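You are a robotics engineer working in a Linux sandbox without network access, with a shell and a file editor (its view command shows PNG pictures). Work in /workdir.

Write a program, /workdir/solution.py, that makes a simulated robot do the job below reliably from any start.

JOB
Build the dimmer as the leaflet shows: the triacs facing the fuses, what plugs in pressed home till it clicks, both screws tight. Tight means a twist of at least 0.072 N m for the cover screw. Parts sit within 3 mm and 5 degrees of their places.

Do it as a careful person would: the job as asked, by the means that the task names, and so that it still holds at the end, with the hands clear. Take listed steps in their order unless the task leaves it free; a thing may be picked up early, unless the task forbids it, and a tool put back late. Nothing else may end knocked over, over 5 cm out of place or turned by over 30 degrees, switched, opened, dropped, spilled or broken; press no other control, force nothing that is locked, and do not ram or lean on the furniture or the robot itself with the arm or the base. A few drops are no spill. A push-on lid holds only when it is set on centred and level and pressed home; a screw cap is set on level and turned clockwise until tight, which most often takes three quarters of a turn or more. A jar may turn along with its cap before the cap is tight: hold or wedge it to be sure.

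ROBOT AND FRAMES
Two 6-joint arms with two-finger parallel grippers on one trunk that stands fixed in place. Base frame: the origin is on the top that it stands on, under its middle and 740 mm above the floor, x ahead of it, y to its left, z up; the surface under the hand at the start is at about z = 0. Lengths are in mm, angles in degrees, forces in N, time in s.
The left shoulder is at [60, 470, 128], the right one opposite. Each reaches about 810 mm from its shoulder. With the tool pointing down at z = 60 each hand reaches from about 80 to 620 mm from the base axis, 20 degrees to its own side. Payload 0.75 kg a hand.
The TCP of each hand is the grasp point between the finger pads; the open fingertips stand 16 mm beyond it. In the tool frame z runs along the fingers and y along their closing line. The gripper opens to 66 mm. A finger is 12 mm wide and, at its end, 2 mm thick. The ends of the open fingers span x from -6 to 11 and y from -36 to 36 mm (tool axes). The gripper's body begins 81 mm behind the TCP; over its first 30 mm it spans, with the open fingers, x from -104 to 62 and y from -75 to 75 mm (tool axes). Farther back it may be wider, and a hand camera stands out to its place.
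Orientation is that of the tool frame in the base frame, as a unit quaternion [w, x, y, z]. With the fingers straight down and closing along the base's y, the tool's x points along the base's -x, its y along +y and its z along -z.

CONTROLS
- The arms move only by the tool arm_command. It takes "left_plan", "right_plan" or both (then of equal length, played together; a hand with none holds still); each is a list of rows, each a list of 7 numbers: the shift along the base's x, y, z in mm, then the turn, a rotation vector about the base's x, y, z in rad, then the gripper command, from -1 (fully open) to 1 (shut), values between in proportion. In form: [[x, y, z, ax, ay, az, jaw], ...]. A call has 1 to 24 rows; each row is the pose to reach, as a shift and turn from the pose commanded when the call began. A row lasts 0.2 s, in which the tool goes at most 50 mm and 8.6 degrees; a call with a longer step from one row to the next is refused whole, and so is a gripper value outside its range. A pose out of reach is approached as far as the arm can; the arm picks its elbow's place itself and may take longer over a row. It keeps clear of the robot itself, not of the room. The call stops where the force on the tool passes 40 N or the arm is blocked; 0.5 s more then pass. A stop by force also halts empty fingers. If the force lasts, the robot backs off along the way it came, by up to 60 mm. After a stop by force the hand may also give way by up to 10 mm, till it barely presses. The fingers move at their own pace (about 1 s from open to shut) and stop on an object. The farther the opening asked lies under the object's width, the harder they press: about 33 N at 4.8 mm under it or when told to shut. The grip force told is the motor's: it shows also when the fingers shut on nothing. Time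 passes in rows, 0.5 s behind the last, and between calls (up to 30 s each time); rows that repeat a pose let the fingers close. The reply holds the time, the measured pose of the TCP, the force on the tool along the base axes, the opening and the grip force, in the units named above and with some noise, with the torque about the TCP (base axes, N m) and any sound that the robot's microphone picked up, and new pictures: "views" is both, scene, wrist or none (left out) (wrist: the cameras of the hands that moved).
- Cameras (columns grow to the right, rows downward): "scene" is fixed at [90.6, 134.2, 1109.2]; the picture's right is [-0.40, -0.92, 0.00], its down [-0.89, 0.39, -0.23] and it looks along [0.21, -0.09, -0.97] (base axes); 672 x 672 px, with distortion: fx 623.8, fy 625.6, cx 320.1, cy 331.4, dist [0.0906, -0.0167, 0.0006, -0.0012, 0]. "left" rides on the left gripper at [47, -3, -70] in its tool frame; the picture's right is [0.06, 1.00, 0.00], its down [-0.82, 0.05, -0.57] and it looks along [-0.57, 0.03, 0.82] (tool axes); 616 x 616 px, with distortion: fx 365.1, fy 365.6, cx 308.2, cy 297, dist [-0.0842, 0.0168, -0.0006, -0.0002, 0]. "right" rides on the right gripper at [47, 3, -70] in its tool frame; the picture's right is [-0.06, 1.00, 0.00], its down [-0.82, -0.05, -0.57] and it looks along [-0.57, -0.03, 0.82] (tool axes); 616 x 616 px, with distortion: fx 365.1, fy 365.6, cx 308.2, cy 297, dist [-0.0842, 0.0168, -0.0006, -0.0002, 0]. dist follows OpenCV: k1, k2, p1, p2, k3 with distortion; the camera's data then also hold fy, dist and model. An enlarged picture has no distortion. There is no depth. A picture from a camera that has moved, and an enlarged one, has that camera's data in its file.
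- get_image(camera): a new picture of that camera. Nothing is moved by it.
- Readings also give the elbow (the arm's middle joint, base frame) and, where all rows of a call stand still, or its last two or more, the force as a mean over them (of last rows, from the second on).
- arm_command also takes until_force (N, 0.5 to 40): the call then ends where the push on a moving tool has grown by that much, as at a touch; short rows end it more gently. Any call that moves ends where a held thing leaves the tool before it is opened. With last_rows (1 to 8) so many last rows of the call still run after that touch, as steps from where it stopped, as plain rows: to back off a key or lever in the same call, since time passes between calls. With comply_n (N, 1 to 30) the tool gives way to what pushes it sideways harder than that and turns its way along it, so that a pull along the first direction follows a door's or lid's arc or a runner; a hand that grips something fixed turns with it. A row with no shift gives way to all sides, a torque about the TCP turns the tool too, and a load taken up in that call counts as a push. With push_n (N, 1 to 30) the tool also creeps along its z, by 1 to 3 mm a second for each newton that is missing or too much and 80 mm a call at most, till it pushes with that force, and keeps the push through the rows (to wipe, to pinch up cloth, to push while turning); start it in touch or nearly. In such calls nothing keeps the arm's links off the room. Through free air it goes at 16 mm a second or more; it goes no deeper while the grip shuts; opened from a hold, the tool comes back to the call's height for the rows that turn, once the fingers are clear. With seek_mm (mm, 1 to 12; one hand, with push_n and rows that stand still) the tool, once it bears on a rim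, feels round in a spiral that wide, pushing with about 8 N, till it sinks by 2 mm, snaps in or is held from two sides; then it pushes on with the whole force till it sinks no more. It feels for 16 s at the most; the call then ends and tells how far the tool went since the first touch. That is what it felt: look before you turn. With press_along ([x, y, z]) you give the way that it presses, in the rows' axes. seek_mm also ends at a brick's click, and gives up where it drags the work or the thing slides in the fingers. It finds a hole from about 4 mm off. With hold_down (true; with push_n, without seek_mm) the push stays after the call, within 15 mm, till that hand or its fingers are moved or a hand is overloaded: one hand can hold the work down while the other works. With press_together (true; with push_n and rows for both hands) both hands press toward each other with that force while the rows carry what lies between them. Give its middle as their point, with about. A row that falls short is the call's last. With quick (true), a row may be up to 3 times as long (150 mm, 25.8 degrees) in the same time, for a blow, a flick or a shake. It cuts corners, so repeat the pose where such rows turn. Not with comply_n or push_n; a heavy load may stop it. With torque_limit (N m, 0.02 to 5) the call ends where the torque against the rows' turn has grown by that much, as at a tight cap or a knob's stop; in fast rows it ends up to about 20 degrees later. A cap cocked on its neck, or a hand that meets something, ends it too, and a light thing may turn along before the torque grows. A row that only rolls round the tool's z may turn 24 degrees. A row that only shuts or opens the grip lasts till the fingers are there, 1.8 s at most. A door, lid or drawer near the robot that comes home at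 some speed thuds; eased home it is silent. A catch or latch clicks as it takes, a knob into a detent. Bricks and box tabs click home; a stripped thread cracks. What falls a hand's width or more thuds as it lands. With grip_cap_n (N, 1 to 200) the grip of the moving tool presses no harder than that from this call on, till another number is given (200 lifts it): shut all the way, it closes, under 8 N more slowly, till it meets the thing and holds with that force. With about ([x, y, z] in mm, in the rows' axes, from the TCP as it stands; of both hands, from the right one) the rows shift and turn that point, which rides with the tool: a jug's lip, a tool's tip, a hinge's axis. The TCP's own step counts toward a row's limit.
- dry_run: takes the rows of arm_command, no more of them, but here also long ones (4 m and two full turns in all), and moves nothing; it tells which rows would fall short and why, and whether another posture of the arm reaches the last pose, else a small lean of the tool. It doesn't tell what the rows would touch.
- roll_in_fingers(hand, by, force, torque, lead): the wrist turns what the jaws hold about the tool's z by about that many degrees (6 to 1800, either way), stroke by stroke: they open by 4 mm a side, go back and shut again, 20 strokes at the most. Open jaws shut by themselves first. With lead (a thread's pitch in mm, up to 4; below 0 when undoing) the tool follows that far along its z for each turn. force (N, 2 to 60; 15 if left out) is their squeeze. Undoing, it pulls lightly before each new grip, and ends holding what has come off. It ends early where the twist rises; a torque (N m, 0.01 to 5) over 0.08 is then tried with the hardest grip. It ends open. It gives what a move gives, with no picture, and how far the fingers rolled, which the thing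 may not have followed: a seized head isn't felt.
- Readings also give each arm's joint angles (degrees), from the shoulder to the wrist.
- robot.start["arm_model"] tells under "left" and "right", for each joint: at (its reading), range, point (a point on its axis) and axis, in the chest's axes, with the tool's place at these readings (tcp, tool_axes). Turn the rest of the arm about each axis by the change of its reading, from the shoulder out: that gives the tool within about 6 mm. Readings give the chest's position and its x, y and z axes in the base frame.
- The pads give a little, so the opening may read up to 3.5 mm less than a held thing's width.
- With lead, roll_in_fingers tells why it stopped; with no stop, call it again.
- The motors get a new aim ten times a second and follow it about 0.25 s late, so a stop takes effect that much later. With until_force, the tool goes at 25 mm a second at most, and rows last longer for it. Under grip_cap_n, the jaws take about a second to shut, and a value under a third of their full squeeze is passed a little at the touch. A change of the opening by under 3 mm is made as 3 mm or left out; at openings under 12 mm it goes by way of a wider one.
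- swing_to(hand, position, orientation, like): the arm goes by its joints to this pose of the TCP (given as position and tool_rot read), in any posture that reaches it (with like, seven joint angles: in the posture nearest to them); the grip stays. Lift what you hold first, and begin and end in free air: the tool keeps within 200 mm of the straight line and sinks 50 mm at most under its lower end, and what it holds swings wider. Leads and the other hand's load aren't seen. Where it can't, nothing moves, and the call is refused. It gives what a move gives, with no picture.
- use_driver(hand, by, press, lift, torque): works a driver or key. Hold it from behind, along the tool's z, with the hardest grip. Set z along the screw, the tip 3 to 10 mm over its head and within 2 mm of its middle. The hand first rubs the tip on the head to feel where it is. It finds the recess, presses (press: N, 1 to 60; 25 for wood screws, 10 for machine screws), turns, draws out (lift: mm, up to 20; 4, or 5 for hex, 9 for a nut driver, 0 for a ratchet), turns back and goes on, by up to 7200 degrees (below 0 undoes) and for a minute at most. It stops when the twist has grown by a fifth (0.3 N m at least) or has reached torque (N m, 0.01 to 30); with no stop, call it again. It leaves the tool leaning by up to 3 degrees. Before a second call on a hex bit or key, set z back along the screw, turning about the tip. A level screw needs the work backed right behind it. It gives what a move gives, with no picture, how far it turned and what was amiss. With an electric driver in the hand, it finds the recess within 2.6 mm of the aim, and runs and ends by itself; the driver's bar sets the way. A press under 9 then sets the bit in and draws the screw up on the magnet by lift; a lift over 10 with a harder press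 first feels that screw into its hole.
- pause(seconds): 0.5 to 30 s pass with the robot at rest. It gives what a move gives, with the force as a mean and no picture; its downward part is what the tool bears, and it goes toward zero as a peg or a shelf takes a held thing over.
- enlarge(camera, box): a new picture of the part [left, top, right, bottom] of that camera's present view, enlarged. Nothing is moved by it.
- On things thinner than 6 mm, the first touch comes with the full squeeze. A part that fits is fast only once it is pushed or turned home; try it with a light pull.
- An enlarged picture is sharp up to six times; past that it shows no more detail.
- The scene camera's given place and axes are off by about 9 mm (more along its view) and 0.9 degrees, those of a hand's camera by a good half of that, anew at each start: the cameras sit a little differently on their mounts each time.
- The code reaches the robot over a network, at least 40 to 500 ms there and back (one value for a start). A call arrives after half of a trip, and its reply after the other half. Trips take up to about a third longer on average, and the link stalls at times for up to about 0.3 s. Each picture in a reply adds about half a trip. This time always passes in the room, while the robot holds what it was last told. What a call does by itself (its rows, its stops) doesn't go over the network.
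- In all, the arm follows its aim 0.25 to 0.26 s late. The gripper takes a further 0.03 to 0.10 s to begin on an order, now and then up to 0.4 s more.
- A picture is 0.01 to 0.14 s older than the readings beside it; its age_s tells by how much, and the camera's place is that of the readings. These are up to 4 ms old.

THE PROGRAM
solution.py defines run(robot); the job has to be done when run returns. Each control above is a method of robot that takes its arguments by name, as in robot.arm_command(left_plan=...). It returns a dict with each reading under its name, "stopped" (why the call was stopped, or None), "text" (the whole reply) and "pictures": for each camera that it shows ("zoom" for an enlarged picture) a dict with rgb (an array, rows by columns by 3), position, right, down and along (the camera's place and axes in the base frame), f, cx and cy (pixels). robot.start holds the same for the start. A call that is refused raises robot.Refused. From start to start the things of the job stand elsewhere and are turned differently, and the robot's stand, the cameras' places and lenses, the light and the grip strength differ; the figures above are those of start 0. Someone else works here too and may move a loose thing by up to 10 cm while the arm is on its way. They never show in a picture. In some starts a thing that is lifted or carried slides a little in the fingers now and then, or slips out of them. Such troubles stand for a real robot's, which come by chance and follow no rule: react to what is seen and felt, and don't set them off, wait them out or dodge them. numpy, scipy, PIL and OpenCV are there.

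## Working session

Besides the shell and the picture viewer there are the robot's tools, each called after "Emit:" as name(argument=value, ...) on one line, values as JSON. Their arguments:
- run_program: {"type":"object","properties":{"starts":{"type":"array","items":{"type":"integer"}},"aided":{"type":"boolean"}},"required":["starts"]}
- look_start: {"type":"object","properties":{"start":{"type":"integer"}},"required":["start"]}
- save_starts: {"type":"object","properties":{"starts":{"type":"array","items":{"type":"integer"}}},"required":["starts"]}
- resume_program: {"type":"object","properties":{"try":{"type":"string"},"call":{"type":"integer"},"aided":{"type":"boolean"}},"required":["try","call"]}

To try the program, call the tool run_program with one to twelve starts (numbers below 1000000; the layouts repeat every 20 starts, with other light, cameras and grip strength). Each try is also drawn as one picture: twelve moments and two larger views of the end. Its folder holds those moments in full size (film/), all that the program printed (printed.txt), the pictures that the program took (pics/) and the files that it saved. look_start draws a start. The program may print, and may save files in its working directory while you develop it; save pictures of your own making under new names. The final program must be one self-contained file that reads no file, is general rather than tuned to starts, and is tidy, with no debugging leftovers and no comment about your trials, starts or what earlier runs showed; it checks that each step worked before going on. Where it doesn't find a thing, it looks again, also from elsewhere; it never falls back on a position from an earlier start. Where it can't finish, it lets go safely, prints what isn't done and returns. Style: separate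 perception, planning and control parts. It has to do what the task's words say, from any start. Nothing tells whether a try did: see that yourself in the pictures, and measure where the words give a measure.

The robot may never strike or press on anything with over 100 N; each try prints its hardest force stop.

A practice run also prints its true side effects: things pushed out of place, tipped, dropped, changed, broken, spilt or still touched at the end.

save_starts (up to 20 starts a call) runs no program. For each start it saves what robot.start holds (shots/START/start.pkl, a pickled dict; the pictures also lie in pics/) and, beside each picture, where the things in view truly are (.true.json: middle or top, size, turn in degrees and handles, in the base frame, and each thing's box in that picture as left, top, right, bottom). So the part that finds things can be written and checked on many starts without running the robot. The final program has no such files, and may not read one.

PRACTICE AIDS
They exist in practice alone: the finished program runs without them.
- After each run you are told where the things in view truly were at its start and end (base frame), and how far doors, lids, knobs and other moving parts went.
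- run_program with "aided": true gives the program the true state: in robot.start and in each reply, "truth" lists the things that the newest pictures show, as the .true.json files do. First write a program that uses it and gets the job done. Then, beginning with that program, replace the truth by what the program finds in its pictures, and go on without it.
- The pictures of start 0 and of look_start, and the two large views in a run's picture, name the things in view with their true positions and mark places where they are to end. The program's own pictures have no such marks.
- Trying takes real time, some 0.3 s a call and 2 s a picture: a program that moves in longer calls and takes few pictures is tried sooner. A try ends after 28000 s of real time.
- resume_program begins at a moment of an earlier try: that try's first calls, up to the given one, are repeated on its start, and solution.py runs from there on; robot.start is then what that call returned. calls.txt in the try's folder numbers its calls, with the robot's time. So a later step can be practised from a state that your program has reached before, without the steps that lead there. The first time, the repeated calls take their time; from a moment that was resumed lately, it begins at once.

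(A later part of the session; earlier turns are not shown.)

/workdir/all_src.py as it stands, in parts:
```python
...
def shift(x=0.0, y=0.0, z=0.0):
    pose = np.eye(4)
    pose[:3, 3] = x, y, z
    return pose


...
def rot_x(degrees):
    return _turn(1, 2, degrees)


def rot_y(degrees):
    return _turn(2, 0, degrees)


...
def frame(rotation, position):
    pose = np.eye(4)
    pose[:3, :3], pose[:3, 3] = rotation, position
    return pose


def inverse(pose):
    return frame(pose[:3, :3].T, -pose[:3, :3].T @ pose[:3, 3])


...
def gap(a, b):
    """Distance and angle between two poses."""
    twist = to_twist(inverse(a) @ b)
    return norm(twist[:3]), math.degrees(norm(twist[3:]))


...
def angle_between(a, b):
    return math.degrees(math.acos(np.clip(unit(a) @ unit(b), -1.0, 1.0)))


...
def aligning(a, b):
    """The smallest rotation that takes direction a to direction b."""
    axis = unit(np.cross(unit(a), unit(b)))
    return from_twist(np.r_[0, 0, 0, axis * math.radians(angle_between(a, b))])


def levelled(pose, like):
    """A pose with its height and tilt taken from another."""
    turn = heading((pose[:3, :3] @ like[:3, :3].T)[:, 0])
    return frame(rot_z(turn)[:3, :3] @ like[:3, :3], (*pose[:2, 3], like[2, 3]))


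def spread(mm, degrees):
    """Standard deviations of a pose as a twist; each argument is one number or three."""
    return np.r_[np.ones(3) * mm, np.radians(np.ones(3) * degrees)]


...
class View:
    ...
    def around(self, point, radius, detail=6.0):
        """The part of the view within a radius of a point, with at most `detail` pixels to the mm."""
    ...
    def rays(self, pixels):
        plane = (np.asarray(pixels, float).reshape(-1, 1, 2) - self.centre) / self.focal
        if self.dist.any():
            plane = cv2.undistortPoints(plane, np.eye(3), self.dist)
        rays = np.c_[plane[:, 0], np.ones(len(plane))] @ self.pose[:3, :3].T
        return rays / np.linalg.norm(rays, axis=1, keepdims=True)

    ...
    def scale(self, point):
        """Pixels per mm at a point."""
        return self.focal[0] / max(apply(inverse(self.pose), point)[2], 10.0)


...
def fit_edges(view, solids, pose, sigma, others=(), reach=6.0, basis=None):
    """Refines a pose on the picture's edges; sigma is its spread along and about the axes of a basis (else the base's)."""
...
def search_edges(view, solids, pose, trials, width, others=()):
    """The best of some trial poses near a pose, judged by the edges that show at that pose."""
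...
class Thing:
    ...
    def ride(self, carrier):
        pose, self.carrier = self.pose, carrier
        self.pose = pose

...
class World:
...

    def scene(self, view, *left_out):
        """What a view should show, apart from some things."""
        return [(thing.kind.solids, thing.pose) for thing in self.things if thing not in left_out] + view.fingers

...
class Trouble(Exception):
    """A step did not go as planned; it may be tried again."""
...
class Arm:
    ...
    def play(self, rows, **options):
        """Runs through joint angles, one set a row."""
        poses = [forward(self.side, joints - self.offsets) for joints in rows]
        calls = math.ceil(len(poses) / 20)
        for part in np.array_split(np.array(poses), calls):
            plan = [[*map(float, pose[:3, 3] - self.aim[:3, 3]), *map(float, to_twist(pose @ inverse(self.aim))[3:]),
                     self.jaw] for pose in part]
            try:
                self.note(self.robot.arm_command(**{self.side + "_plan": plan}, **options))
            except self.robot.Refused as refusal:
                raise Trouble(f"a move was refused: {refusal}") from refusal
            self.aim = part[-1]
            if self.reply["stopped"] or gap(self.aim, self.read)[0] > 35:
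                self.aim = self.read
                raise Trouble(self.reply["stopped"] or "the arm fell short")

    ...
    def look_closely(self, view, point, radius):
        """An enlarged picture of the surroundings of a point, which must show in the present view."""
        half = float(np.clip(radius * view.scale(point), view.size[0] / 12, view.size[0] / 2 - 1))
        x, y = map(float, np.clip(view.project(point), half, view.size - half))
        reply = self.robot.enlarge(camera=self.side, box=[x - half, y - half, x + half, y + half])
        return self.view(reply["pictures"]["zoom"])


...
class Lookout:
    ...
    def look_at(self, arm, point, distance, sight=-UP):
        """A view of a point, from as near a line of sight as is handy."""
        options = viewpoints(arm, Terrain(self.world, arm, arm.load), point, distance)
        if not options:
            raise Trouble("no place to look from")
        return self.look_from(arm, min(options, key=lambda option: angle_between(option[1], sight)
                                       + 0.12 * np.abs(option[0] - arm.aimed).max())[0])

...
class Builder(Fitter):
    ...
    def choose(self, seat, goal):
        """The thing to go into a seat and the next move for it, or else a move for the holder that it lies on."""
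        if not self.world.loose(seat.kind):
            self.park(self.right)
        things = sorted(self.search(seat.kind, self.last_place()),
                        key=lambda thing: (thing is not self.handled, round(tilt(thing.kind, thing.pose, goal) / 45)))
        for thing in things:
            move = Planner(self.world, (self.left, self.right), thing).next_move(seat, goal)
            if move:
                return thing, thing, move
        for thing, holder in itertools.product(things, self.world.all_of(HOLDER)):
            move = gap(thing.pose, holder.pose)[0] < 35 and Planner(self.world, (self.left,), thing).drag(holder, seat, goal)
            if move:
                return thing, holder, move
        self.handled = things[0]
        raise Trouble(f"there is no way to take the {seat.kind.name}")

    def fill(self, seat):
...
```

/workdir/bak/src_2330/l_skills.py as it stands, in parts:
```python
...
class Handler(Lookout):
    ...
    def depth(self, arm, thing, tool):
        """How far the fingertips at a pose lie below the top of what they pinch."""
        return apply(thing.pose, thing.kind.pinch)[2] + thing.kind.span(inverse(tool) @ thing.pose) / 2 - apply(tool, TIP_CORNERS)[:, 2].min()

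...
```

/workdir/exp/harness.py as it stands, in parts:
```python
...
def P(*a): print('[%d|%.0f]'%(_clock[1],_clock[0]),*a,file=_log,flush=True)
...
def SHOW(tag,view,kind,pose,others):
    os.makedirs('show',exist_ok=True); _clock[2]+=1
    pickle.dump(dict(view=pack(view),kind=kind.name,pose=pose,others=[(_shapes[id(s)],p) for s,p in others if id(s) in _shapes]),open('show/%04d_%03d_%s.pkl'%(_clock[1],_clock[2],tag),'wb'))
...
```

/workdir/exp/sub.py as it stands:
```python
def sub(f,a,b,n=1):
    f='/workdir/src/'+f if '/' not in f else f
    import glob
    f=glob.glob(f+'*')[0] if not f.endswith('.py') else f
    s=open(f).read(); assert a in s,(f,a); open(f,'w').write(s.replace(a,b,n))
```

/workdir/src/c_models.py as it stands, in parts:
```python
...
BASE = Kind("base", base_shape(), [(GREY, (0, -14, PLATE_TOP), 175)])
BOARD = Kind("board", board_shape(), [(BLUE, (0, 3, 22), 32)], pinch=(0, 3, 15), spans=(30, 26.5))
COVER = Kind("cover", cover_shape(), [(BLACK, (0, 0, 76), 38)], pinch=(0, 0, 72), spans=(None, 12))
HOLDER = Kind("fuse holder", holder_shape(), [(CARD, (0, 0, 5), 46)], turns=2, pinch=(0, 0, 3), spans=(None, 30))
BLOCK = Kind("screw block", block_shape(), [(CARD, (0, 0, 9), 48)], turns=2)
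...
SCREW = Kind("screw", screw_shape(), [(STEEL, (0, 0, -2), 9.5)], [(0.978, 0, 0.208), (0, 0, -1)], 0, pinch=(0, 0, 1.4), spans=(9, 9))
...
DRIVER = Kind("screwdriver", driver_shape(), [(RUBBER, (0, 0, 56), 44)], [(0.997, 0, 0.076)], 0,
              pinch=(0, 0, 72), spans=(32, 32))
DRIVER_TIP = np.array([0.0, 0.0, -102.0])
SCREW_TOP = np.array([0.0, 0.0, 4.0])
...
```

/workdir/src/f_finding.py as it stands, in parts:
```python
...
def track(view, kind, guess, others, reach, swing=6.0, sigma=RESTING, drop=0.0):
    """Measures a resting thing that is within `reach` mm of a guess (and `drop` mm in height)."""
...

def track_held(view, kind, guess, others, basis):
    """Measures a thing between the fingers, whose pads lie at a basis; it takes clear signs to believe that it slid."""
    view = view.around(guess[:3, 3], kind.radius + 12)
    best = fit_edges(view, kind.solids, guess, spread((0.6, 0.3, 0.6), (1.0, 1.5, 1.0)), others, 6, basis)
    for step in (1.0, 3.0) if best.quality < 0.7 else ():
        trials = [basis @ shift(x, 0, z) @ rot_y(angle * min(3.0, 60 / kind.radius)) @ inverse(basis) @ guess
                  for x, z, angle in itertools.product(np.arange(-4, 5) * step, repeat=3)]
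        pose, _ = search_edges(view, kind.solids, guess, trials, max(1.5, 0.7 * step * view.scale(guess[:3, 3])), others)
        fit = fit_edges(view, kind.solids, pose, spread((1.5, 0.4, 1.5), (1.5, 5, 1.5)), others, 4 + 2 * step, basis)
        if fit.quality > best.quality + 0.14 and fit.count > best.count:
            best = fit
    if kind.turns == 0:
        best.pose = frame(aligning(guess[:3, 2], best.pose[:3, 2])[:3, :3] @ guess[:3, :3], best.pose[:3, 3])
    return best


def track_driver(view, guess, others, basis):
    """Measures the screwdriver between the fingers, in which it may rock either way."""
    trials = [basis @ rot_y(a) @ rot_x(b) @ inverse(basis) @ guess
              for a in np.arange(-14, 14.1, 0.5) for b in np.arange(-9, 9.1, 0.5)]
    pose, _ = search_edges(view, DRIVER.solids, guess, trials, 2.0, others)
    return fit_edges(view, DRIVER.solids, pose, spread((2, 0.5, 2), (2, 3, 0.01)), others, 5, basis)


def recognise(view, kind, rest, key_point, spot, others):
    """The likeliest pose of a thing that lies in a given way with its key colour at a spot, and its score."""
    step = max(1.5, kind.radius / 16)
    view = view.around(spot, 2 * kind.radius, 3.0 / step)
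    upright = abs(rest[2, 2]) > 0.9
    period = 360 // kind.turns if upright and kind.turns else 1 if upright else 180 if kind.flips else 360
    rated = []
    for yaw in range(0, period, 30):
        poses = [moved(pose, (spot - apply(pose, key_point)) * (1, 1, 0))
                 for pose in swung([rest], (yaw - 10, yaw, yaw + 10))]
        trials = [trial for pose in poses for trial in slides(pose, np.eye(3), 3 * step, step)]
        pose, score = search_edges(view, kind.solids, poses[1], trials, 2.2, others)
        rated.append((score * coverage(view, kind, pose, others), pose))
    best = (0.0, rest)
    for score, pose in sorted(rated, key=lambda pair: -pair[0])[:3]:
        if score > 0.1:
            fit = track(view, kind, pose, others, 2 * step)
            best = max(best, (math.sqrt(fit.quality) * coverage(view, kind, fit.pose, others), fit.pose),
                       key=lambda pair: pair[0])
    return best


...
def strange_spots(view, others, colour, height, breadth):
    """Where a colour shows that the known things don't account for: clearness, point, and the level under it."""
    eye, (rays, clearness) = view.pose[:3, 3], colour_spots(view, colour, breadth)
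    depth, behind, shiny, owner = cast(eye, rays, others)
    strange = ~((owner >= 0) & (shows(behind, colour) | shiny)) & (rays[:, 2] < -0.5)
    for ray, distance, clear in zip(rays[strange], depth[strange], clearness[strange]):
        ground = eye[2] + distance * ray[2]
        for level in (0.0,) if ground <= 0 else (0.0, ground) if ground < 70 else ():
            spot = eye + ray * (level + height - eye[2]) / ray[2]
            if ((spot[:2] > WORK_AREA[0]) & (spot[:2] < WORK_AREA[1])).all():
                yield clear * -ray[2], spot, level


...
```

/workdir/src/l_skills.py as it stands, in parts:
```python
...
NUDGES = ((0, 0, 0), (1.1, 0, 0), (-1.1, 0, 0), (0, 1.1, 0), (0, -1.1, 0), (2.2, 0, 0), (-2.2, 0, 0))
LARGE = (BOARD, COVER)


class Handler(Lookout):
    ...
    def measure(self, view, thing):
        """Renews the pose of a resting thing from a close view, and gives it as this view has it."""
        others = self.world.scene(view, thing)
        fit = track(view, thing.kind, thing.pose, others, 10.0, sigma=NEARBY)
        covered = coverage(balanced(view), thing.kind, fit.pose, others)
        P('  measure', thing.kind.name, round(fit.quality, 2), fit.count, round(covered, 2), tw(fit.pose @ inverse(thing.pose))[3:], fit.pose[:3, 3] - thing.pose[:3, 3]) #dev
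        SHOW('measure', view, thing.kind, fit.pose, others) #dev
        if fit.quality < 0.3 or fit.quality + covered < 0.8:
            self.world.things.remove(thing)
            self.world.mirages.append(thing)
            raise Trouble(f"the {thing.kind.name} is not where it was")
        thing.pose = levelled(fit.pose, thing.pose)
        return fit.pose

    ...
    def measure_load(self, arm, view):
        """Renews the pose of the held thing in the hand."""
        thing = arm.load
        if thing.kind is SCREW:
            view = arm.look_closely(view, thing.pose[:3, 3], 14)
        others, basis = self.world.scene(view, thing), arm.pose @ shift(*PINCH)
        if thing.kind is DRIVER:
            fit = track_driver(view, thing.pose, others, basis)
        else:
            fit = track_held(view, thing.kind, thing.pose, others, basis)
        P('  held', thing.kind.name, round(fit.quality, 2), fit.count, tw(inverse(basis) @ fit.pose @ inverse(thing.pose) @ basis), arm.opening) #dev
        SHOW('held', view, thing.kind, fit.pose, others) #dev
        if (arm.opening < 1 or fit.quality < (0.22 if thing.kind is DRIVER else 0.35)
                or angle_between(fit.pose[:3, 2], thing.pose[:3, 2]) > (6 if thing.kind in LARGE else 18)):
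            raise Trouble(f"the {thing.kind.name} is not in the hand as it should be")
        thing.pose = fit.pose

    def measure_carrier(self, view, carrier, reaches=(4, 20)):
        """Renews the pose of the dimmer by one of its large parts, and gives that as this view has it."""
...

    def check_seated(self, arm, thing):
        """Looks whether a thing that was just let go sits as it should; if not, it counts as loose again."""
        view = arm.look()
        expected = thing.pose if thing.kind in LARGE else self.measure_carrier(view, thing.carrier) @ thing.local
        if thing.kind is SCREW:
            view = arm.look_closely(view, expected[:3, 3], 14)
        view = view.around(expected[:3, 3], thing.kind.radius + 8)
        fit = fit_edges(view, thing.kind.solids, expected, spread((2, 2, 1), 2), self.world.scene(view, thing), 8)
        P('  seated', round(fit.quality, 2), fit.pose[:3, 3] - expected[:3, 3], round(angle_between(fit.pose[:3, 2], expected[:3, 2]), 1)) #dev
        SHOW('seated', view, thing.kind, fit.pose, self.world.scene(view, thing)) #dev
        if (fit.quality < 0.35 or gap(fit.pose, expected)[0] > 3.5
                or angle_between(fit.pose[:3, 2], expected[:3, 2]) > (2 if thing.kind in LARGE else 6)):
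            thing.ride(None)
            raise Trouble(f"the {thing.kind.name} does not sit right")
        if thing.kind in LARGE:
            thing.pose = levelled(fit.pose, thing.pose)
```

View /tmp/a.png

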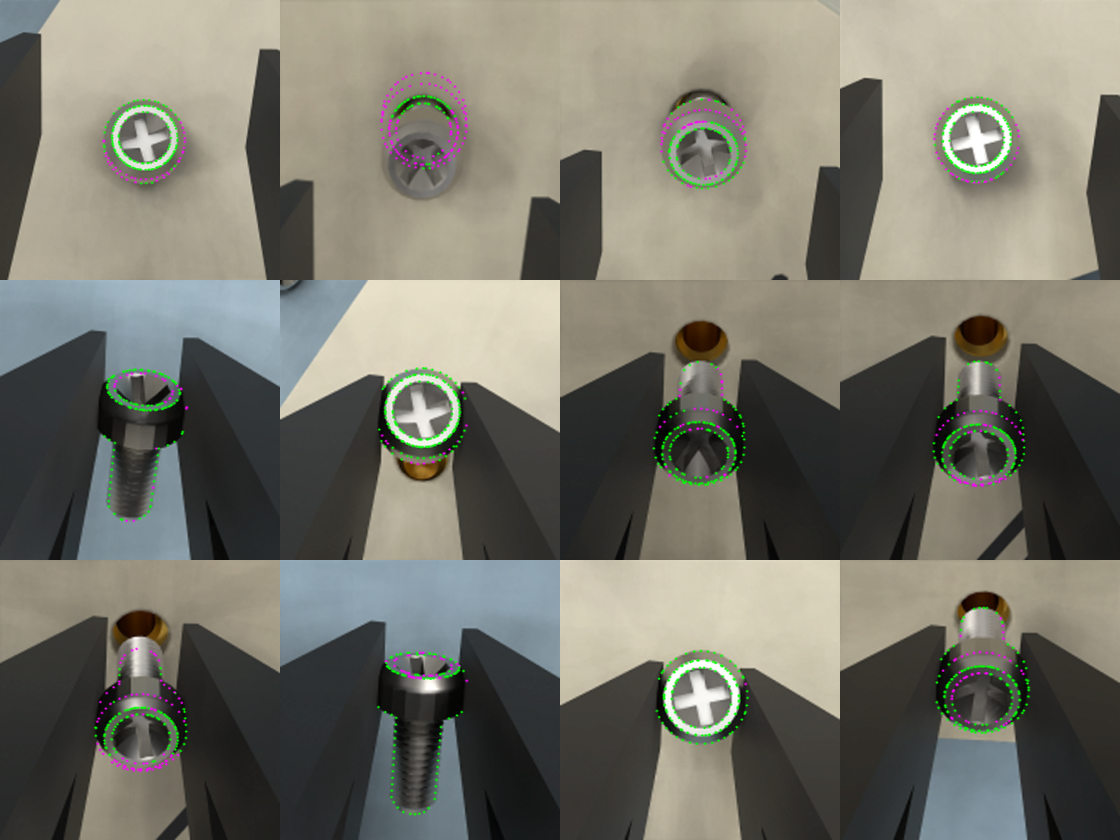

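```bash
cd /workdir && cat > /tmp/ed.py <<'EOF'
from sub import sub
import re
s=open('/workdir/src/f_finding.py').read()
a=s.index('def track_held'); b=s.index('def recognise')
s=s[:a]+'''def track_held(view, kind, guess, others, basis):
    """Measures a thing between the fingers, whose pads lie at a basis; it takes clear signs to believe that it slid."""
    view = view.around(guess[:3, 3], kind.radius + 12)

    def refit(slips, width, sigma, reach):
        pose, _ = search_edges(view, kind.solids, guess, [basis @ slip @ inverse(basis) @ guess for slip in slips], width, others)
        return fit_edges(view, kind.solids, pose, sigma, others, reach, basis)

    firm = spread((0.6, 0.3, 0.6), (1.0, 1.5, 1.0))
    if kind is DRIVER:
        rocking = itertools.product(np.arange(-14, 14.1, 0.5), np.arange(-9, 9.1, 0.5))
        best = refit([rot_y(a) @ rot_x(b) for a, b in rocking], 2.0, spread((2, 0.5, 2), (2, 3, 0.01)), 5)
    elif kind is SCREW:
        best = refit([shift(x / 4, y / 4) for x, y in itertools.product(range(-12, 13), range(-2, 3))], 1.5, firm, 3)
    else:
        best = fit_edges(view, kind.solids, guess, firm, others, 6, basis)
        for step in (1.0, 3.0) if best.quality < 0.7 else ():
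            slips = [shift(x, 0, z) @ rot_y(angle * min(3.0, 60 / kind.radius))
                     for x, z, angle in itertools.product(np.arange(-4, 5) * step, repeat=3)]
            fit = refit(slips, max(1.5, 0.7 * step * view.scale(guess[:3, 3])), spread((1.5, 0.4, 1.5), (1.5, 5, 1.5)), 4 + 2 * step)
            if fit.quality > best.quality + 0.14 and fit.count > best.count:
                best = fit
    if kind.turns == 0:
        best.pose = frame(aligning(guess[:3, 2], best.pose[:3, 2])[:3, :3] @ guess[:3, :3], best.pose[:3, 3])
    return best


def seated(view, kind, expected, others):
    """The pose of a thing if a close view shows it to sit where it is expected, else None."""
    fit = track(view, kind, expected, others, 1.6, 0.0, spread((2, 2, 1), 2))
    P('  seated', round(fit.quality, 2), fit.pose[:3, 3] - expected[:3, 3], round(angle_between(fit.pose[:3, 2], expected[:3, 2]), 1)) #dev
    SHOW('seated', view, kind, fit.pose, others) #dev
    level = angle_between(fit.pose[:3, 2], expected[:3, 2]) < (2 if kind in LARGE else 6)
    return fit.pose if fit.quality > 0.4 and gap(fit.pose, expected)[0] < 3.5 and level else None


'''+s[b:]
open('/workdir/src/f_finding.py','w').write(s)
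sub('f_','''    for ray, distance, clear in zip(rays[strange], depth[strange], clearness[strange]):
        ground = eye[2] + distance * ray[2]
        for level in (0.0,) if ground <= 0 else (0.0, ground) if ground < 70 else ():
''','''    for ray, distance, clear, index in zip(rays[strange], depth[strange], clearness[strange], owner[strange]):
        ground = eye[2] + distance * ray[2]
        flat = index >= 0 and any(others[index][0] is kind.solids for kind in FLAT)
        for level in () if ground > 70 else (0.0, ground) if flat else (0.0,):
''')
sub('f_','''        ground = eye[2] + distance * ray[2]
        flat''','''        ground = max(eye[2] + distance * ray[2], 0.0)
        flat''')
sub('c_','''DRIVER_TIP =''','''LARGE = (BOARD, COVER)
FLAT = (*LARGE, BASE, HOLDER, BLOCK)
DRIVER_TIP =''')
sub('l_','''LARGE = (BOARD, COVER)
''','')
sub('l_','''        if thing.kind is DRIVER:
            fit = track_driver(view, thing.pose, others, basis)
        else:
            fit = track_held(view, thing.kind, thing.pose, others, basis)
''','''        fit = track_held(view, thing.kind, thing.pose, others, basis)
''')
s=open('/workdir/src/l_skills.py').read()
s=s[:s.index('    def check_seated')]+'''    def check_seated(self, arm, thing):
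        """Looks whether a thing that was just let go sits as it should; if not, it counts as loose again."""
        large = thing.kind in LARGE
        for look in (arm.look, lambda: self.look_at(arm, thing.pose[:3, 3], 260 if large else 170)):
            view = look()
            expected = thing.pose if large else self.measure_carrier(view, thing.carrier) @ thing.local
            if thing.kind is SCREW:
                view = arm.look_closely(view, expected[:3, 3], 14)
            pose = seated(view, thing.kind, expected, self.world.scene(view, thing))
            if pose is not None:
                thing.pose = levelled(pose, thing.pose) if large else thing.pose
                return
        thing.ride(None)
        raise Trouble(f"the {thing.kind.name} does not sit right")

'''
open('/workdir/src/l_skills.py','w').write(s)
sub('l_','''            self.world.things.remove(thing)
            self.world.mirages.append(thing)
''','''            self.world.doubt(thing)
''')
sub('h_','''    def scene(self''','''    def doubt(self, thing):
        self.things.remove(thing)
        self.mirages.append(thing)

    def scene(self''')
sub('n_','''        self.handled = things[0]
''','''        self.handled = things[0]
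        self.world.doubt(things[0])
''')
sub('j_','''if self.reply["stopped"] or gap(self.aim, self.read)[0] > 35:''','''if self.reply["stopped"] or "out of reach" in self.reply["text"] or gap(self.aim, self.read)[0] > 35:''')
EOF
./py /tmp/ed.py; ./res 026_start0 506 "14,15,16,17,18,19,20,21,22"
```

```text
(no output)
```

Emit:
resume_program(try="026_start0", call=506)

```text
start 0: the program ran to its end; ended at 2563 s after 534 calls; force stops 0; side effects: none; picture: runs/046_start0/film.png
truly, at the start (base frame, mm): dimmer board middle [445.0, -14.0, 31.0], turned 86.0 degrees; ring choke middle [222.0, 264.0, 7.0], turned -60.0 degrees; ring choke middle [210.0, 330.0, 7.0], turned -109.0 degrees; dimmer cover middle [462.0, 466.0, 41.0], turned -88.0 degrees; cartridge fuse middle [310.0, 454.0, 11.0], turned -84.0 degrees; triac module middle [217.0, 506.0, 9.0], turned -43.0 degrees; yellow capacitor middle [203.0, 120.0, 6.0], turned 137.0 degrees; terminal block middle [150.0, 230.0, 7.0], turned 82.0 degrees; black knob middle [282.0, -33.0, 9.0], turned 52.0 degrees; cover screw middle [398.0, 347.0, 3.0], turned 127.0 degrees; cartridge fuse middle [354.0, 459.0, 11.0], turned -84.0 degrees; triac module middle [329.0, 383.0, 9.0], turned -122.0 degrees; yellow capacitor middle [495.0, 327.0, 6.0], turned -44.0 degrees; terminal block middle [126.0, 61.0, 7.0], turned -120.0 degrees; black knob middle [299.0, 58.0, 9.0], turned -83.0 degrees; cover screw middle [484.0, 275.0, 3.0], turned 21.0 degrees
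truly, at the end (base frame, mm): dimmer board middle [369.0, 215.0, 47.0], turned -90.0 degrees; dimmer cover middle [370.0, 215.0, 48.0], turned -90.0 degrees; terminal block middle [283.0, 262.0, 19.0], turned -90.0 degrees; black knob middle [282.0, -33.0, 9.0], turned 52.0 degrees; cover screw middle [370.0, 135.0, 57.0], turned -123.0 degrees; terminal block middle [283.0, 168.0, 19.0], turned 90.0 degrees; black knob middle [299.0, 58.0, 9.0], turned -83.0 degrees; cover screw middle [370.0, 295.0, 57.0], turned -169.0 degrees; triac test rig middle [375.0, -500.0, 30.0], turned -90.0 degrees; fuse rest middle [331.0, 458.0, 5.0], turned -83.0 degrees; green plug middle [280.0, -343.0, 6.0], turned -90.0 degrees; green lead middle [378.0, -324.0, 3.0]; green plug middle [280.0, -305.0, 6.0], turned -90.0 degrees; blue plug middle [280.0, -266.0, 6.0], turned -90.0 degrees; blue lead middle [378.0, -247.0, 3.0]; scrap tray middle [235.0, 695.0, 11.0], turned -90.0 degrees
Trying again to 18 tighten the screw: the cover is not where it was.
Trying again to 18 tighten the screw: the cover is not where it was.
Trying again to 18 tighten the screw: the cover is not where it was.
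Trying again to 18 tighten the screw: the cover is not where it was.
Trying again to 18 tighten the screw: the cover is not where it was.
Trying again to 18 tighten the screw: the cover is not where it was.
Trying again to 18 tighten the screw: the cover is not where it was.
Trying again to 18 tighten the screw: the cover is not where it was.
Not done: 18 tighten the screw, 19 tighten the screw, 20 put the screwdriver back, 21 fit the knob, 22 fit the knob.
```

```bash
cd /workdir; ./lg 046 "lowered|carrier|at grasp| end |CHECK|gripped|pressed" | cut -c1-150 | head -120
```

```text
[506|0] STEP 14 fit the screw
[506|0] MOVE left screw [471.7 271.77 4.44] cost 4 lean 10 10 [480. 380. 4.54]
[509|1175] measure screw 0.5 42 0.75 [0.01 0.02 -5.99] [0.22 -0.53 -0.14]
[517|1192] held screw 0.82 122 [-0.41 -0.13 0.06 -0.04 0.56 -1.32] 7.9
[521|1201] MOVE left screw [480. 380. 4.54] cost 34 lean 35 43 True
[523|1207] measure screw 0.62 71 0.72 [-0. 0.01 0.29] [-0.74 0.25 0.19]
[531|1226] held screw 0.93 163 [-0.36 -0.02 -0.06 0.05 0.08 0.05] 7.7
[542|1249] seated 0.79 [-0.13 -0.22 0.07] 0.1
[542|1249] STEP 15 fit the screw
[542|1249] MOVE left screw [388.54 338.52 4.44] cost 6 lean 20 20 [440. 400. 4.54]
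[546|1264] measure screw 0.52 43 0.78 [-0. -0. 1.84] [0.9 0.18 -0.35]
[555|1282] held screw 0.73 100 [-0.04 -0.18 -0.11 -0.16 -0.26 1.1] 7.7
[560|1294] MOVE left screw [440. 400. 4.54] cost 20 lean 50 28 True
[563|1304] measure screw 0.64 79 0.76 [-0. -0.03 -1.1] [-0.49 0.78 -0.26]
[572|1325] held screw 0.99 143 [0.29 -0.09 -0.21 -0.04 -0.09 -0.02] 7.7
[584|1350] seated 0.82 [0.57 -0.52 0.03] 0.0
[584|1350] STEP 16 run the screw down
[592|1374] stroke 0 7.7 [3.41 -0. 18.73]
[599|1390] stroke 1 7.9 [3.44 0.21 18.27]
[606|1406] stroke 2 7.9 [2.42 0.29 18.17]
[614|1426] stroke 3 7.7 [2.66 0.14 17.97]
[621|1442] stroke 4 7.7 [2.9 0.23 17.19]
[628|1458] stroke 5 7.7 [3.37 0.41 16.43]
[636|1478] stroke 6 7.7 [3.14 0.03 16.37]
[643|1494] stroke 7 7.7 [2.47 0.05 16.07]
[647|1505] STEP 17 run the screw down
[651|1515] stroke 0 7.7 [3.05 -0.14 19.39]
[658|1531] stroke 1 7.9 [2.65 0.07 18.75]
[665|1548] stroke 2 7.7 [2.65 -0.19 18.74]
[672|1564] stroke 3 7.7 [3.58 -0.13 17.55]
[679|1580] stroke 4 7.9 [2.92 -0.07 16.39]
[686|1596] stroke 5 7.7 [3.22 -0.34 17.09]
[693|1613] stroke 6 7.7 [3.46 -0.27 16.08]
[701|1632] stroke 7 7.7 [2.79 -0.26 16.11]
[705|1642] STEP 18 tighten the screw
[710|1656] measure screwdriver 0.44 102 0.83 [-0.3 -0.02 -0.12] [1.23 5.72 1.1]
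[712|1661] measure screwdriver 0.47 98 0.88 [-0.06 0. 0.46] [0.65 -1.3 0.36]
[717|1671] held screwdriver 0.39 49 [-0.09 0.24 0.34 -0.01 -1.92 -0.01] 32.3
[720|1686] swivelled [0.26 -2. 2.67] [0.2 -0.8 4.8] 31.2
[722|1689] held screwdriver 0.37 85 [0.42 0.11 0.37 -3.63 -7.32 -0.] 31.2
[725|1698] held screwdriver 0.42 97 [-0.51 0.33 0.41 -1.34 3.25 -0.38] 31.2
[731|1712] driver in [-1.48 1.05 -0.68] [4.52 -2.41 9.95] [-26.8 -3.72 90.56 -5.87 90.09 -61.27]
[732|1716] twisted False [-13.79 2.94 -1.8] [0.2 -0.2 5.] [-0.14, 0.14, -0.02] [-31.01 4.19 81.54 -0.36 103.28 64.39]
[737|1730] held screwdriver 0.49 101 [0.17 0.44 -0.57 0.47 -4.87 0.46] 31.0
[742|1741] driver in [-3.22 1.93 -0.46] [5.38 -2.73 10.23] [-24.53 -2.2 89.3 -10.04 92.62 -59.24]
[743|1745] twisted False [-10.79 2.71 -2.2] [7.1 -3.1 9.5] [-0.23, -0.06, 0.03] [-33.76 5.39 80.51 4.22 104.64 61.53]
[748|1758] held screwdriver 0.35 67 [0.64 -0.21 -0.09 1.05 -4.03 0.48] 31.0
[754|1772] driver in [-2.9 1.85 -0.07] [5.08 -2.5 9.77] [-22.52 -0.06 87.22 -12.74 96.15 -57.71]
[755|1777] twisted False [-7.14 6.73 -1.5] [8. -4.1 9.4] [-0.24, -0.12, 0.07] [-35.38 6. 80.1 8.27 105.4 60.48]
[760|1790] held screwdriver 0.34 45 [-0.16 0.1 0.19 -0.79 -9.49 0.39] 31.0
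[765|1802] driver in [-1.25 1.97 -0.13] [4.42 -1.74 11.52] [-18.05 3.89 84.49 -20.76 101.03 -54.48]
[766|1806] twisted False [-3.38 6.65 -1.52] [6.9 -5. 9.7] [-0.21, -0.09, 0.08] [-39.15 10.14 76.7 15.76 110.7 58.4]
[771|1819] held screwdriver 0.34 44 [0.21 -0.26 -0.13 1. -0.29 0.44] 31.0
[777|1833] driver in [-2.16 2.66 -1.] [5.16 -2.4 10.2] [-18.46 3.96 84.56 -20.17 101.65 -54.88]
[778|1838] twisted False [-5.67 6.93 -2.1] [7.1 -4.9 9.] [-0.12, -0.12, 0.09] [-39.86 9.54 77.73 16.48 109.87 57.63]
[783|1851] held screwdriver 0.29 38 [0.17 -0.36 -0.01 0.33 -1.45 0.22] 31.0
[788|1862] driver in [-2.05 0.87 -0.92] [5.01 -2.2 10.67] [-18.1 5.08 83.54 -21.22 102.87 -54.92]
[789|1867] twisted False [-5.68 5.32 -1.69] [6.1 -4.8 9.3] [-0.17, -0.07, 0.11] [-40.36 10.23 77.05 17.45 110.55 57.36]
[794|1880] held screwdriver 0.38 51 [1.17 -0.27 -0.99 0.55 -2.18 0.35] 31.0
[800|1894] driver in [-2.75 1.16 0.2] [3.59 -1.77 10.68] [-17.65 6.51 82.37 -22.62 104.86 -54.93]
[801|1898] twisted False [-3.78 7.03 -0.06] [6.9 -4.2 9.2] [-0.1, -0.2, 0.11] [-41.53 10.82 76.84 19.78 111.11 56.69]
[806|1912] held screwdriver 0.35 46 [-0.45 0.15 0.64 -1.16 -0.78 -0.55] 31.0
[813|1928] driver in [-1.04 1.18 -1.93] [3.82 -1.99 9.64] [-16.98 6.58 82.6 -23.63 104.47 -54.1]
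[814|1933] twisted False [-1.04 9.34 -2.78] [8.6 -3.7 10.5] [-0.14, -0.23, 0.16] [-41.54 12.36 75.32 20.16 112.76 56.5]
[819|1946] held screwdriver 0.36 28 [0.05 0.16 -0.44 0.01 -2.39 0.15] 31.0
[823|1954] driver in [-1.55 1.07 -4.24] [5.38 -1.62 10.18] [-17.02 8.23 81.15 -25.56 105.98 -54.19]
[824|1959] twisted False [-3.39 6.19 -4.98] [7. -5.3 9.5] [-0.13, -0.14, 0.13] [-43.04 14.08 73.5 21.6 114.59 56.92]
[829|1972] held screwdriver 0.26 31 [-0.54 -0.15 0.01 -1.3 -0.41 -0.72] 31.0
[829|1972] TROUBLE 18 tighten the screw the cover is not where it was
[833|1985] swivelled [-2.44 2.01 11.53] [-4.4 0.8 2.] 31.0
[841|2002] measure screwdriver 0.61 157 0.91 [-0.14 0. -0.31] [1. -0.03 0.39]
[846|2013] held screwdriver 0.65 234 [0.52 -0.44 -0.66 -0.19 1.36 0.2] 32.3
[850|2030] swivelled [2.86 -1.43 3.46] [-0.5 -3.2 2.9] 31.0
[852|2033] held screwdriver 0.34 90 [-0.01 -0.58 -1.03 0.76 4.32 0.] 31.0
[855|2041] held screwdriver 0.46 133 [1.46 0.56 -2.32 0.57 0.14 -0.04] 31.0
[855|2041] TROUBLE 18 tighten the screw the cover is not where it was
[859|2056] swivelled [0.56 0.12 2.06] [-3.7 0.9 3.4] 31.0
[869|2082] measure screwdriver 0.51 121 0.82 [-0.14 0. -1.57] [0.93 0.91 1.02]
[874|2092] held screwdriver 0.32 43 [0.35 0. -0.12 -0. -3.9 -0.] 32.3
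[878|2110] swivelled [1.83 -2.17 3.26] [-0.7 0.2 3.2] 31.2
[880|2113] held screwdriver 0.38 93 [0.08 -0.16 0.01 -3.01 -4.78 0.] 31.2
[884|2126] held screwdriver 0.44 95 [-0.04 0.54 -0.15 -1.71 -0.17 -0.13] 31.2
[884|2126] TROUBLE 18 tighten the screw the cover is not where it was
[888|2138] swivelled [1.29 0.68 3.74] [1.2 0.3 3.8] 31.0
[896|2156] measure screwdriver 0.57 149 0.94 [-0.1 0. 0.38] [3.6 -2.95 0.61]
[902|2170] held screwdriver 0.66 238 [0.2 -0.42 -0.2 -0.11 1.17 0.11] 32.6
[906|2187] swivelled [2.1 -1.31 3.47] [-0.5 -0.4 4.2] 31.0
[908|2190] held screwdriver 0.29 72 [0.58 -0.26 -0.38 -1.24 7.16 0.] 31.0
[911|2198] held screwdriver 0.35 94 [0.2 0.01 -0.4 0.37 0.11 -0.05] 31.0
[911|2198] TROUBLE 18 tighten the screw the cover is not where it was
[915|2214] swivelled [-1.4 -0.07 3.09] [-2.2 0.1 3.6] 31.0
[925|2240] measure screwdriver 0.52 123 0.83 [-0.28 -0.01 -1.91] [-1.33 2.16 1.4]
[930|2250] held screwdriver 0.37 43 [-0.39 0.38 1.28 -0.79 -3.01 -0.7] 32.3
[934|2267] swivelled [2.29 -0.32 3.19] [0.5 0.5 3.3] 31.0
[936|2271] held screwdriver 0.24 44 [0.16 -0.26 1.33 -1.46 -13.68 -0.] 31.0
[940|2283] held screwdriver 0.41 96 [2.9 -0.58 0.63 -2.12 11.47 -0.82] 31.0
[940|2283] TROUBLE 18 tighten the screw the cover is not where it was
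[944|2297] swivelled [-0.09 0.92 2.84] [-1.9 0.3 2.8] 31.0
[952|2315] measure screwdriver 0.57 139 0.92 [-0.04 0.01 -2.01] [0.37 -6.52 0.85]
[954|2319] measure screwdriver 0.6 159 0.93 [-0.2 0.01 -0.34] [-0.72 -0.08 0.11]
[959|2330] held screwdriver 0.53 194 [0.12 -0.31 0.09 0.64 1.37 -0.56] 32.3
[963|2347] swivelled [2.48 -1.73 3.49] [0.1 -1. 4.1] 31.0
[965|2350] held screwdriver 0.51 139 [1.69 -0.09 -3.54 0.94 3.87 0.] 31.0
[968|2359] held screwdriver 0.51 148 [0.13 0.05 0.15 -0.13 0.27 0.01] 31.0
[968|2359] TROUBLE 18 tighten the screw the cover is not where it was
[972|2374] swivelled [0.31 -0.03 4.93] [1.5 0.6 4.3] 31.0
[982|2400] measure screwdriver 0.47 113 0.8 [-0.08 -0.01 -1.08] [0.88 4.09 1.15]
[988|2414] held screwdriver 0.36 55 [0.73 0.3 0.93 -0.55 -2.34 -0.47] 32.3
[992|2431] swivelled [2.3 -0.26 3.83] [1.2 -1. 2.4] 31.2
[994|2435] held screwdriver 0.43 95 [-0.98 0.48 1.66 -7.53 -4.41 -0.] 31.2
[998|2447] held screwdriver 0.44 94 [-0.04 0.04 -0.12 0.06 -0.17 0.03] 31.2
[998|2447] TROUBLE 18 tighten the screw the cover is not where it was
[1002|2460] swivelled [1.3 -0.7 4.38] [0.7 -1.1 4.3] 31.0
[1010|2478] measure screwdriver 0.56 140 0.92 [-0.06 0.01 1.45] [4.98 -5.28 0.53]
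[1012|2482] measure screwdriver 0.63 165 0.92 [-0.24 -0. -0.35] [-0.88 -0.11 -0.1]
[1017|2493] held screwdriver 0.58 218 [0.98 -0.53 -1.34 0.16 0.52 -0.14] 32.3
[1021|2510] swivelled [2.12 -1.69 4.58] [-1. -1.6 4.2] 31.0
[1023|2514] held screwdriver 0.46 124 [0.9 0.33 -2.52 -0.39 2.65 -0.] 31.0
[1026|2522] held screwdriver 0.46 130 [0.6 -0.07 -0.29 0.9 0.56 -0.05] 31.0
[1026|2522] TROUBLE 18 tighten the screw the cover is not where it was
```

```bash
cd /workdir && ls && wc -l src/*.py && cat src/m_screws.py
```

```text
all_src.py
bak
build
cfg.json
exp
lg
mosaic.py
pics
py
res
runs
shots
solution.py
src
start0
   126 src/a_geometry.py
   129 src/b_solids.py
   212 src/c_models.py
    51 src/d_kinematics.py
   224 src/e_fitting.py
   245 src/f_finding.py
    54 src/g_calibration.py
   119 src/h_world.py
   312 src/i_planning.py
   203 src/j_arm.py
    99 src/k_looking.py
   204 src/l_skills.py
   105 src/m_screws.py
   171 src/n_job.py
  2254 total

# ======================================================================================
# Control, part 4: the cover screws and the screwdriver
# ======================================================================================

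FINGER_STROKES, FINGER_STROKE, DRIVER_STROKE = 8, 300.0, 130.0
TIGHT = 0.3
SCREW_IN_FINGERS = shift(3.0, 0.0, 16.0)


class Fitter(Handler):
    """Runs the screws down with the fingers, then tightens them with the screwdriver."""

    driver_home = None

    def over_screw(self, screw, point, roll):
        """A frame at a point on a screw's axis, its z down and rolled so far from the way the arm faces."""
        place = apply(screw.pose, point)
        return shift(*place) @ rot_z(heading(place - SHOULDERS["left"]) - roll) @ rot_y(180)

    def run_down(self, screw):
        """Turns a standing screw in by its head, the fingertips just clear of the cover."""
        arm, cover = self.left, screw.carrier
        screw.local = shift(*screw.local[:2, 3], COVER_HEIGHT)
        arm.set_opening(19.0)
        self.hover(arm, self.over_screw(screw, 16 * UP, -FINGER_STROKE / 2) @ inverse(SCREW_IN_FINGERS))
        for stroke in range(FINGER_STROKES):
            self.measure_carrier(arm.look(), cover)
            height = 0.7 + max(0.0, 3.0 - 0.6 * stroke)
            arm.approach(self.over_screw(screw, height * UP, -FINGER_STROKE / 2) @ inverse(SCREW_IN_FINGERS), 1.2)
            arm.grip(0.0)
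            P('  stroke', stroke, arm.opening, apply(inverse(arm.pose), screw.pose[:3, 3])) #dev
            if not 6.0 < arm.opening < 10.5:
                raise Trouble("the fingers missed the screw's head")
            arm.roll(FINGER_STROKE, SCREW_IN_FINGERS)
            P('     end', arm.opening, apply(inverse(arm.pose), screw.pose[:3, 3]), arm.reply['left_moment'][2], arm.force) #dev
            arm.grip(19.0)
            arm.rise(10)
            arm.roll(-FINGER_STROKE, SCREW_IN_FINGERS)

    def swivel(self, arm, end, spot):
        """Sets the screwdriver's tip on a spot and lowers the tool to a pose, so that it turns between the fingers."""
        start = moved(end, spot + UP - apply(end @ arm.load.local, DRIVER_TIP))
        self.hover(arm, moved(start, 8 * UP))
        a, b = apply(start, PINCH) - spot, apply(end, PINCH) - spot
        shares = np.r_[np.linspace(0, 0.9, 12), 0.95, 0.98, 1, 1]
        arc = [np.interp(share, (0, 1), (norm(a) - 1, norm(b))) * unit(a + (b - a) * share) - a for share in shares]
        arm.play([arm.solve(moved(start, offset)) for offset in (4 * UP, *arc)])
        P('  swivelled', arm.pose[:3, 3] - end[:3, 3], arm.force, arm.opening) #dev

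    def take_driver(self, near):
        """Picks the screwdriver up and turns it to lie along the fingers."""
        arm = self.left
        for _ in range(3):
            driver = self.search(DRIVER, near)[0]
            if self.take(driver, Planner(self.world, (arm,), driver).driver_grasp(driver.pose)):
                break
        else:
            raise Trouble("the screwdriver does not lie still")
        if self.driver_home is None:
            self.driver_home = arm.taken[1]
        arm.rise(20)
        self.measure_load(arm, arm.look())
        end, length = Planner(self.world, (arm,), driver).swivel()
        if end is None:
            raise Trouble("no room to turn the screwdriver")
        self.swivel(arm, end, apply(end, PINCH + length * UP))
        driver.local = shift(*PINCH + length * UP) @ rot_y(180) @ shift(*-DRIVER_TIP)
        arm.rise(30)
        self.measure_load(arm, arm.look())

    def tighten(self, screw):
        """Turns a screw with the screwdriver until it holds against the turn."""
        arm = self.left

        def tool_for(tip):
            along = turned(tip, aligning((tip @ arm.load.local)[:3, 2], UP), tip[:3, 3])
            return moved(along, tip[:3, 3] - apply(along @ arm.load.local, DRIVER_TIP))

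        for nudge in 2 * NUDGES[:5]:
            self.hover(arm, tool_for(self.over_screw(screw, SCREW_TOP + 10 * UP, -DRIVER_STROKE / 2)))
            view = arm.look()
            self.measure_load(arm, view)
            self.measure_carrier(view, screw.carrier)
            tool = tool_for(self.over_screw(screw, SCREW_TOP + nudge, -DRIVER_STROKE / 2))
            arm.approach(moved(tool, 5 * UP), 0.7)
            self.lower(arm, moved(tool, -3 * UP), 9, 0)
            arm.press(arm.pose, 14)
            P('  driver in', arm.pose[:3, 3] - tool[:3, 3], arm.force, arm.joints) #dev
            tight = arm.twist(DRIVER_STROKE, arm.load.local @ rot_y(180), TIGHT)
            P('  twisted', tight, apply(arm.load.pose, DRIVER_TIP) - apply(screw.pose, SCREW_TOP), arm.force, arm.reply['left_moment'], arm.joints) #dev
            arm.press(arm.pose, 0)
            arm.rise(12)
            if tight:
                return
        raise Trouble("the screw does not get tight")

    def put_back(self, arm):
        """As for other things; the screwdriver goes to where it first lay, its tip touching first."""
        if arm.load.kind is not DRIVER:
            return super().put_back(arm)
        move = Planner(self.world, (arm,), arm.load).driver_grasp(self.driver_home)
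        self.swivel(arm, moved(move.target @ inverse(move.hold), -UP), apply(move.target, DRIVER_TIP))
        return self.release(arm, None, move.target, 45)
```

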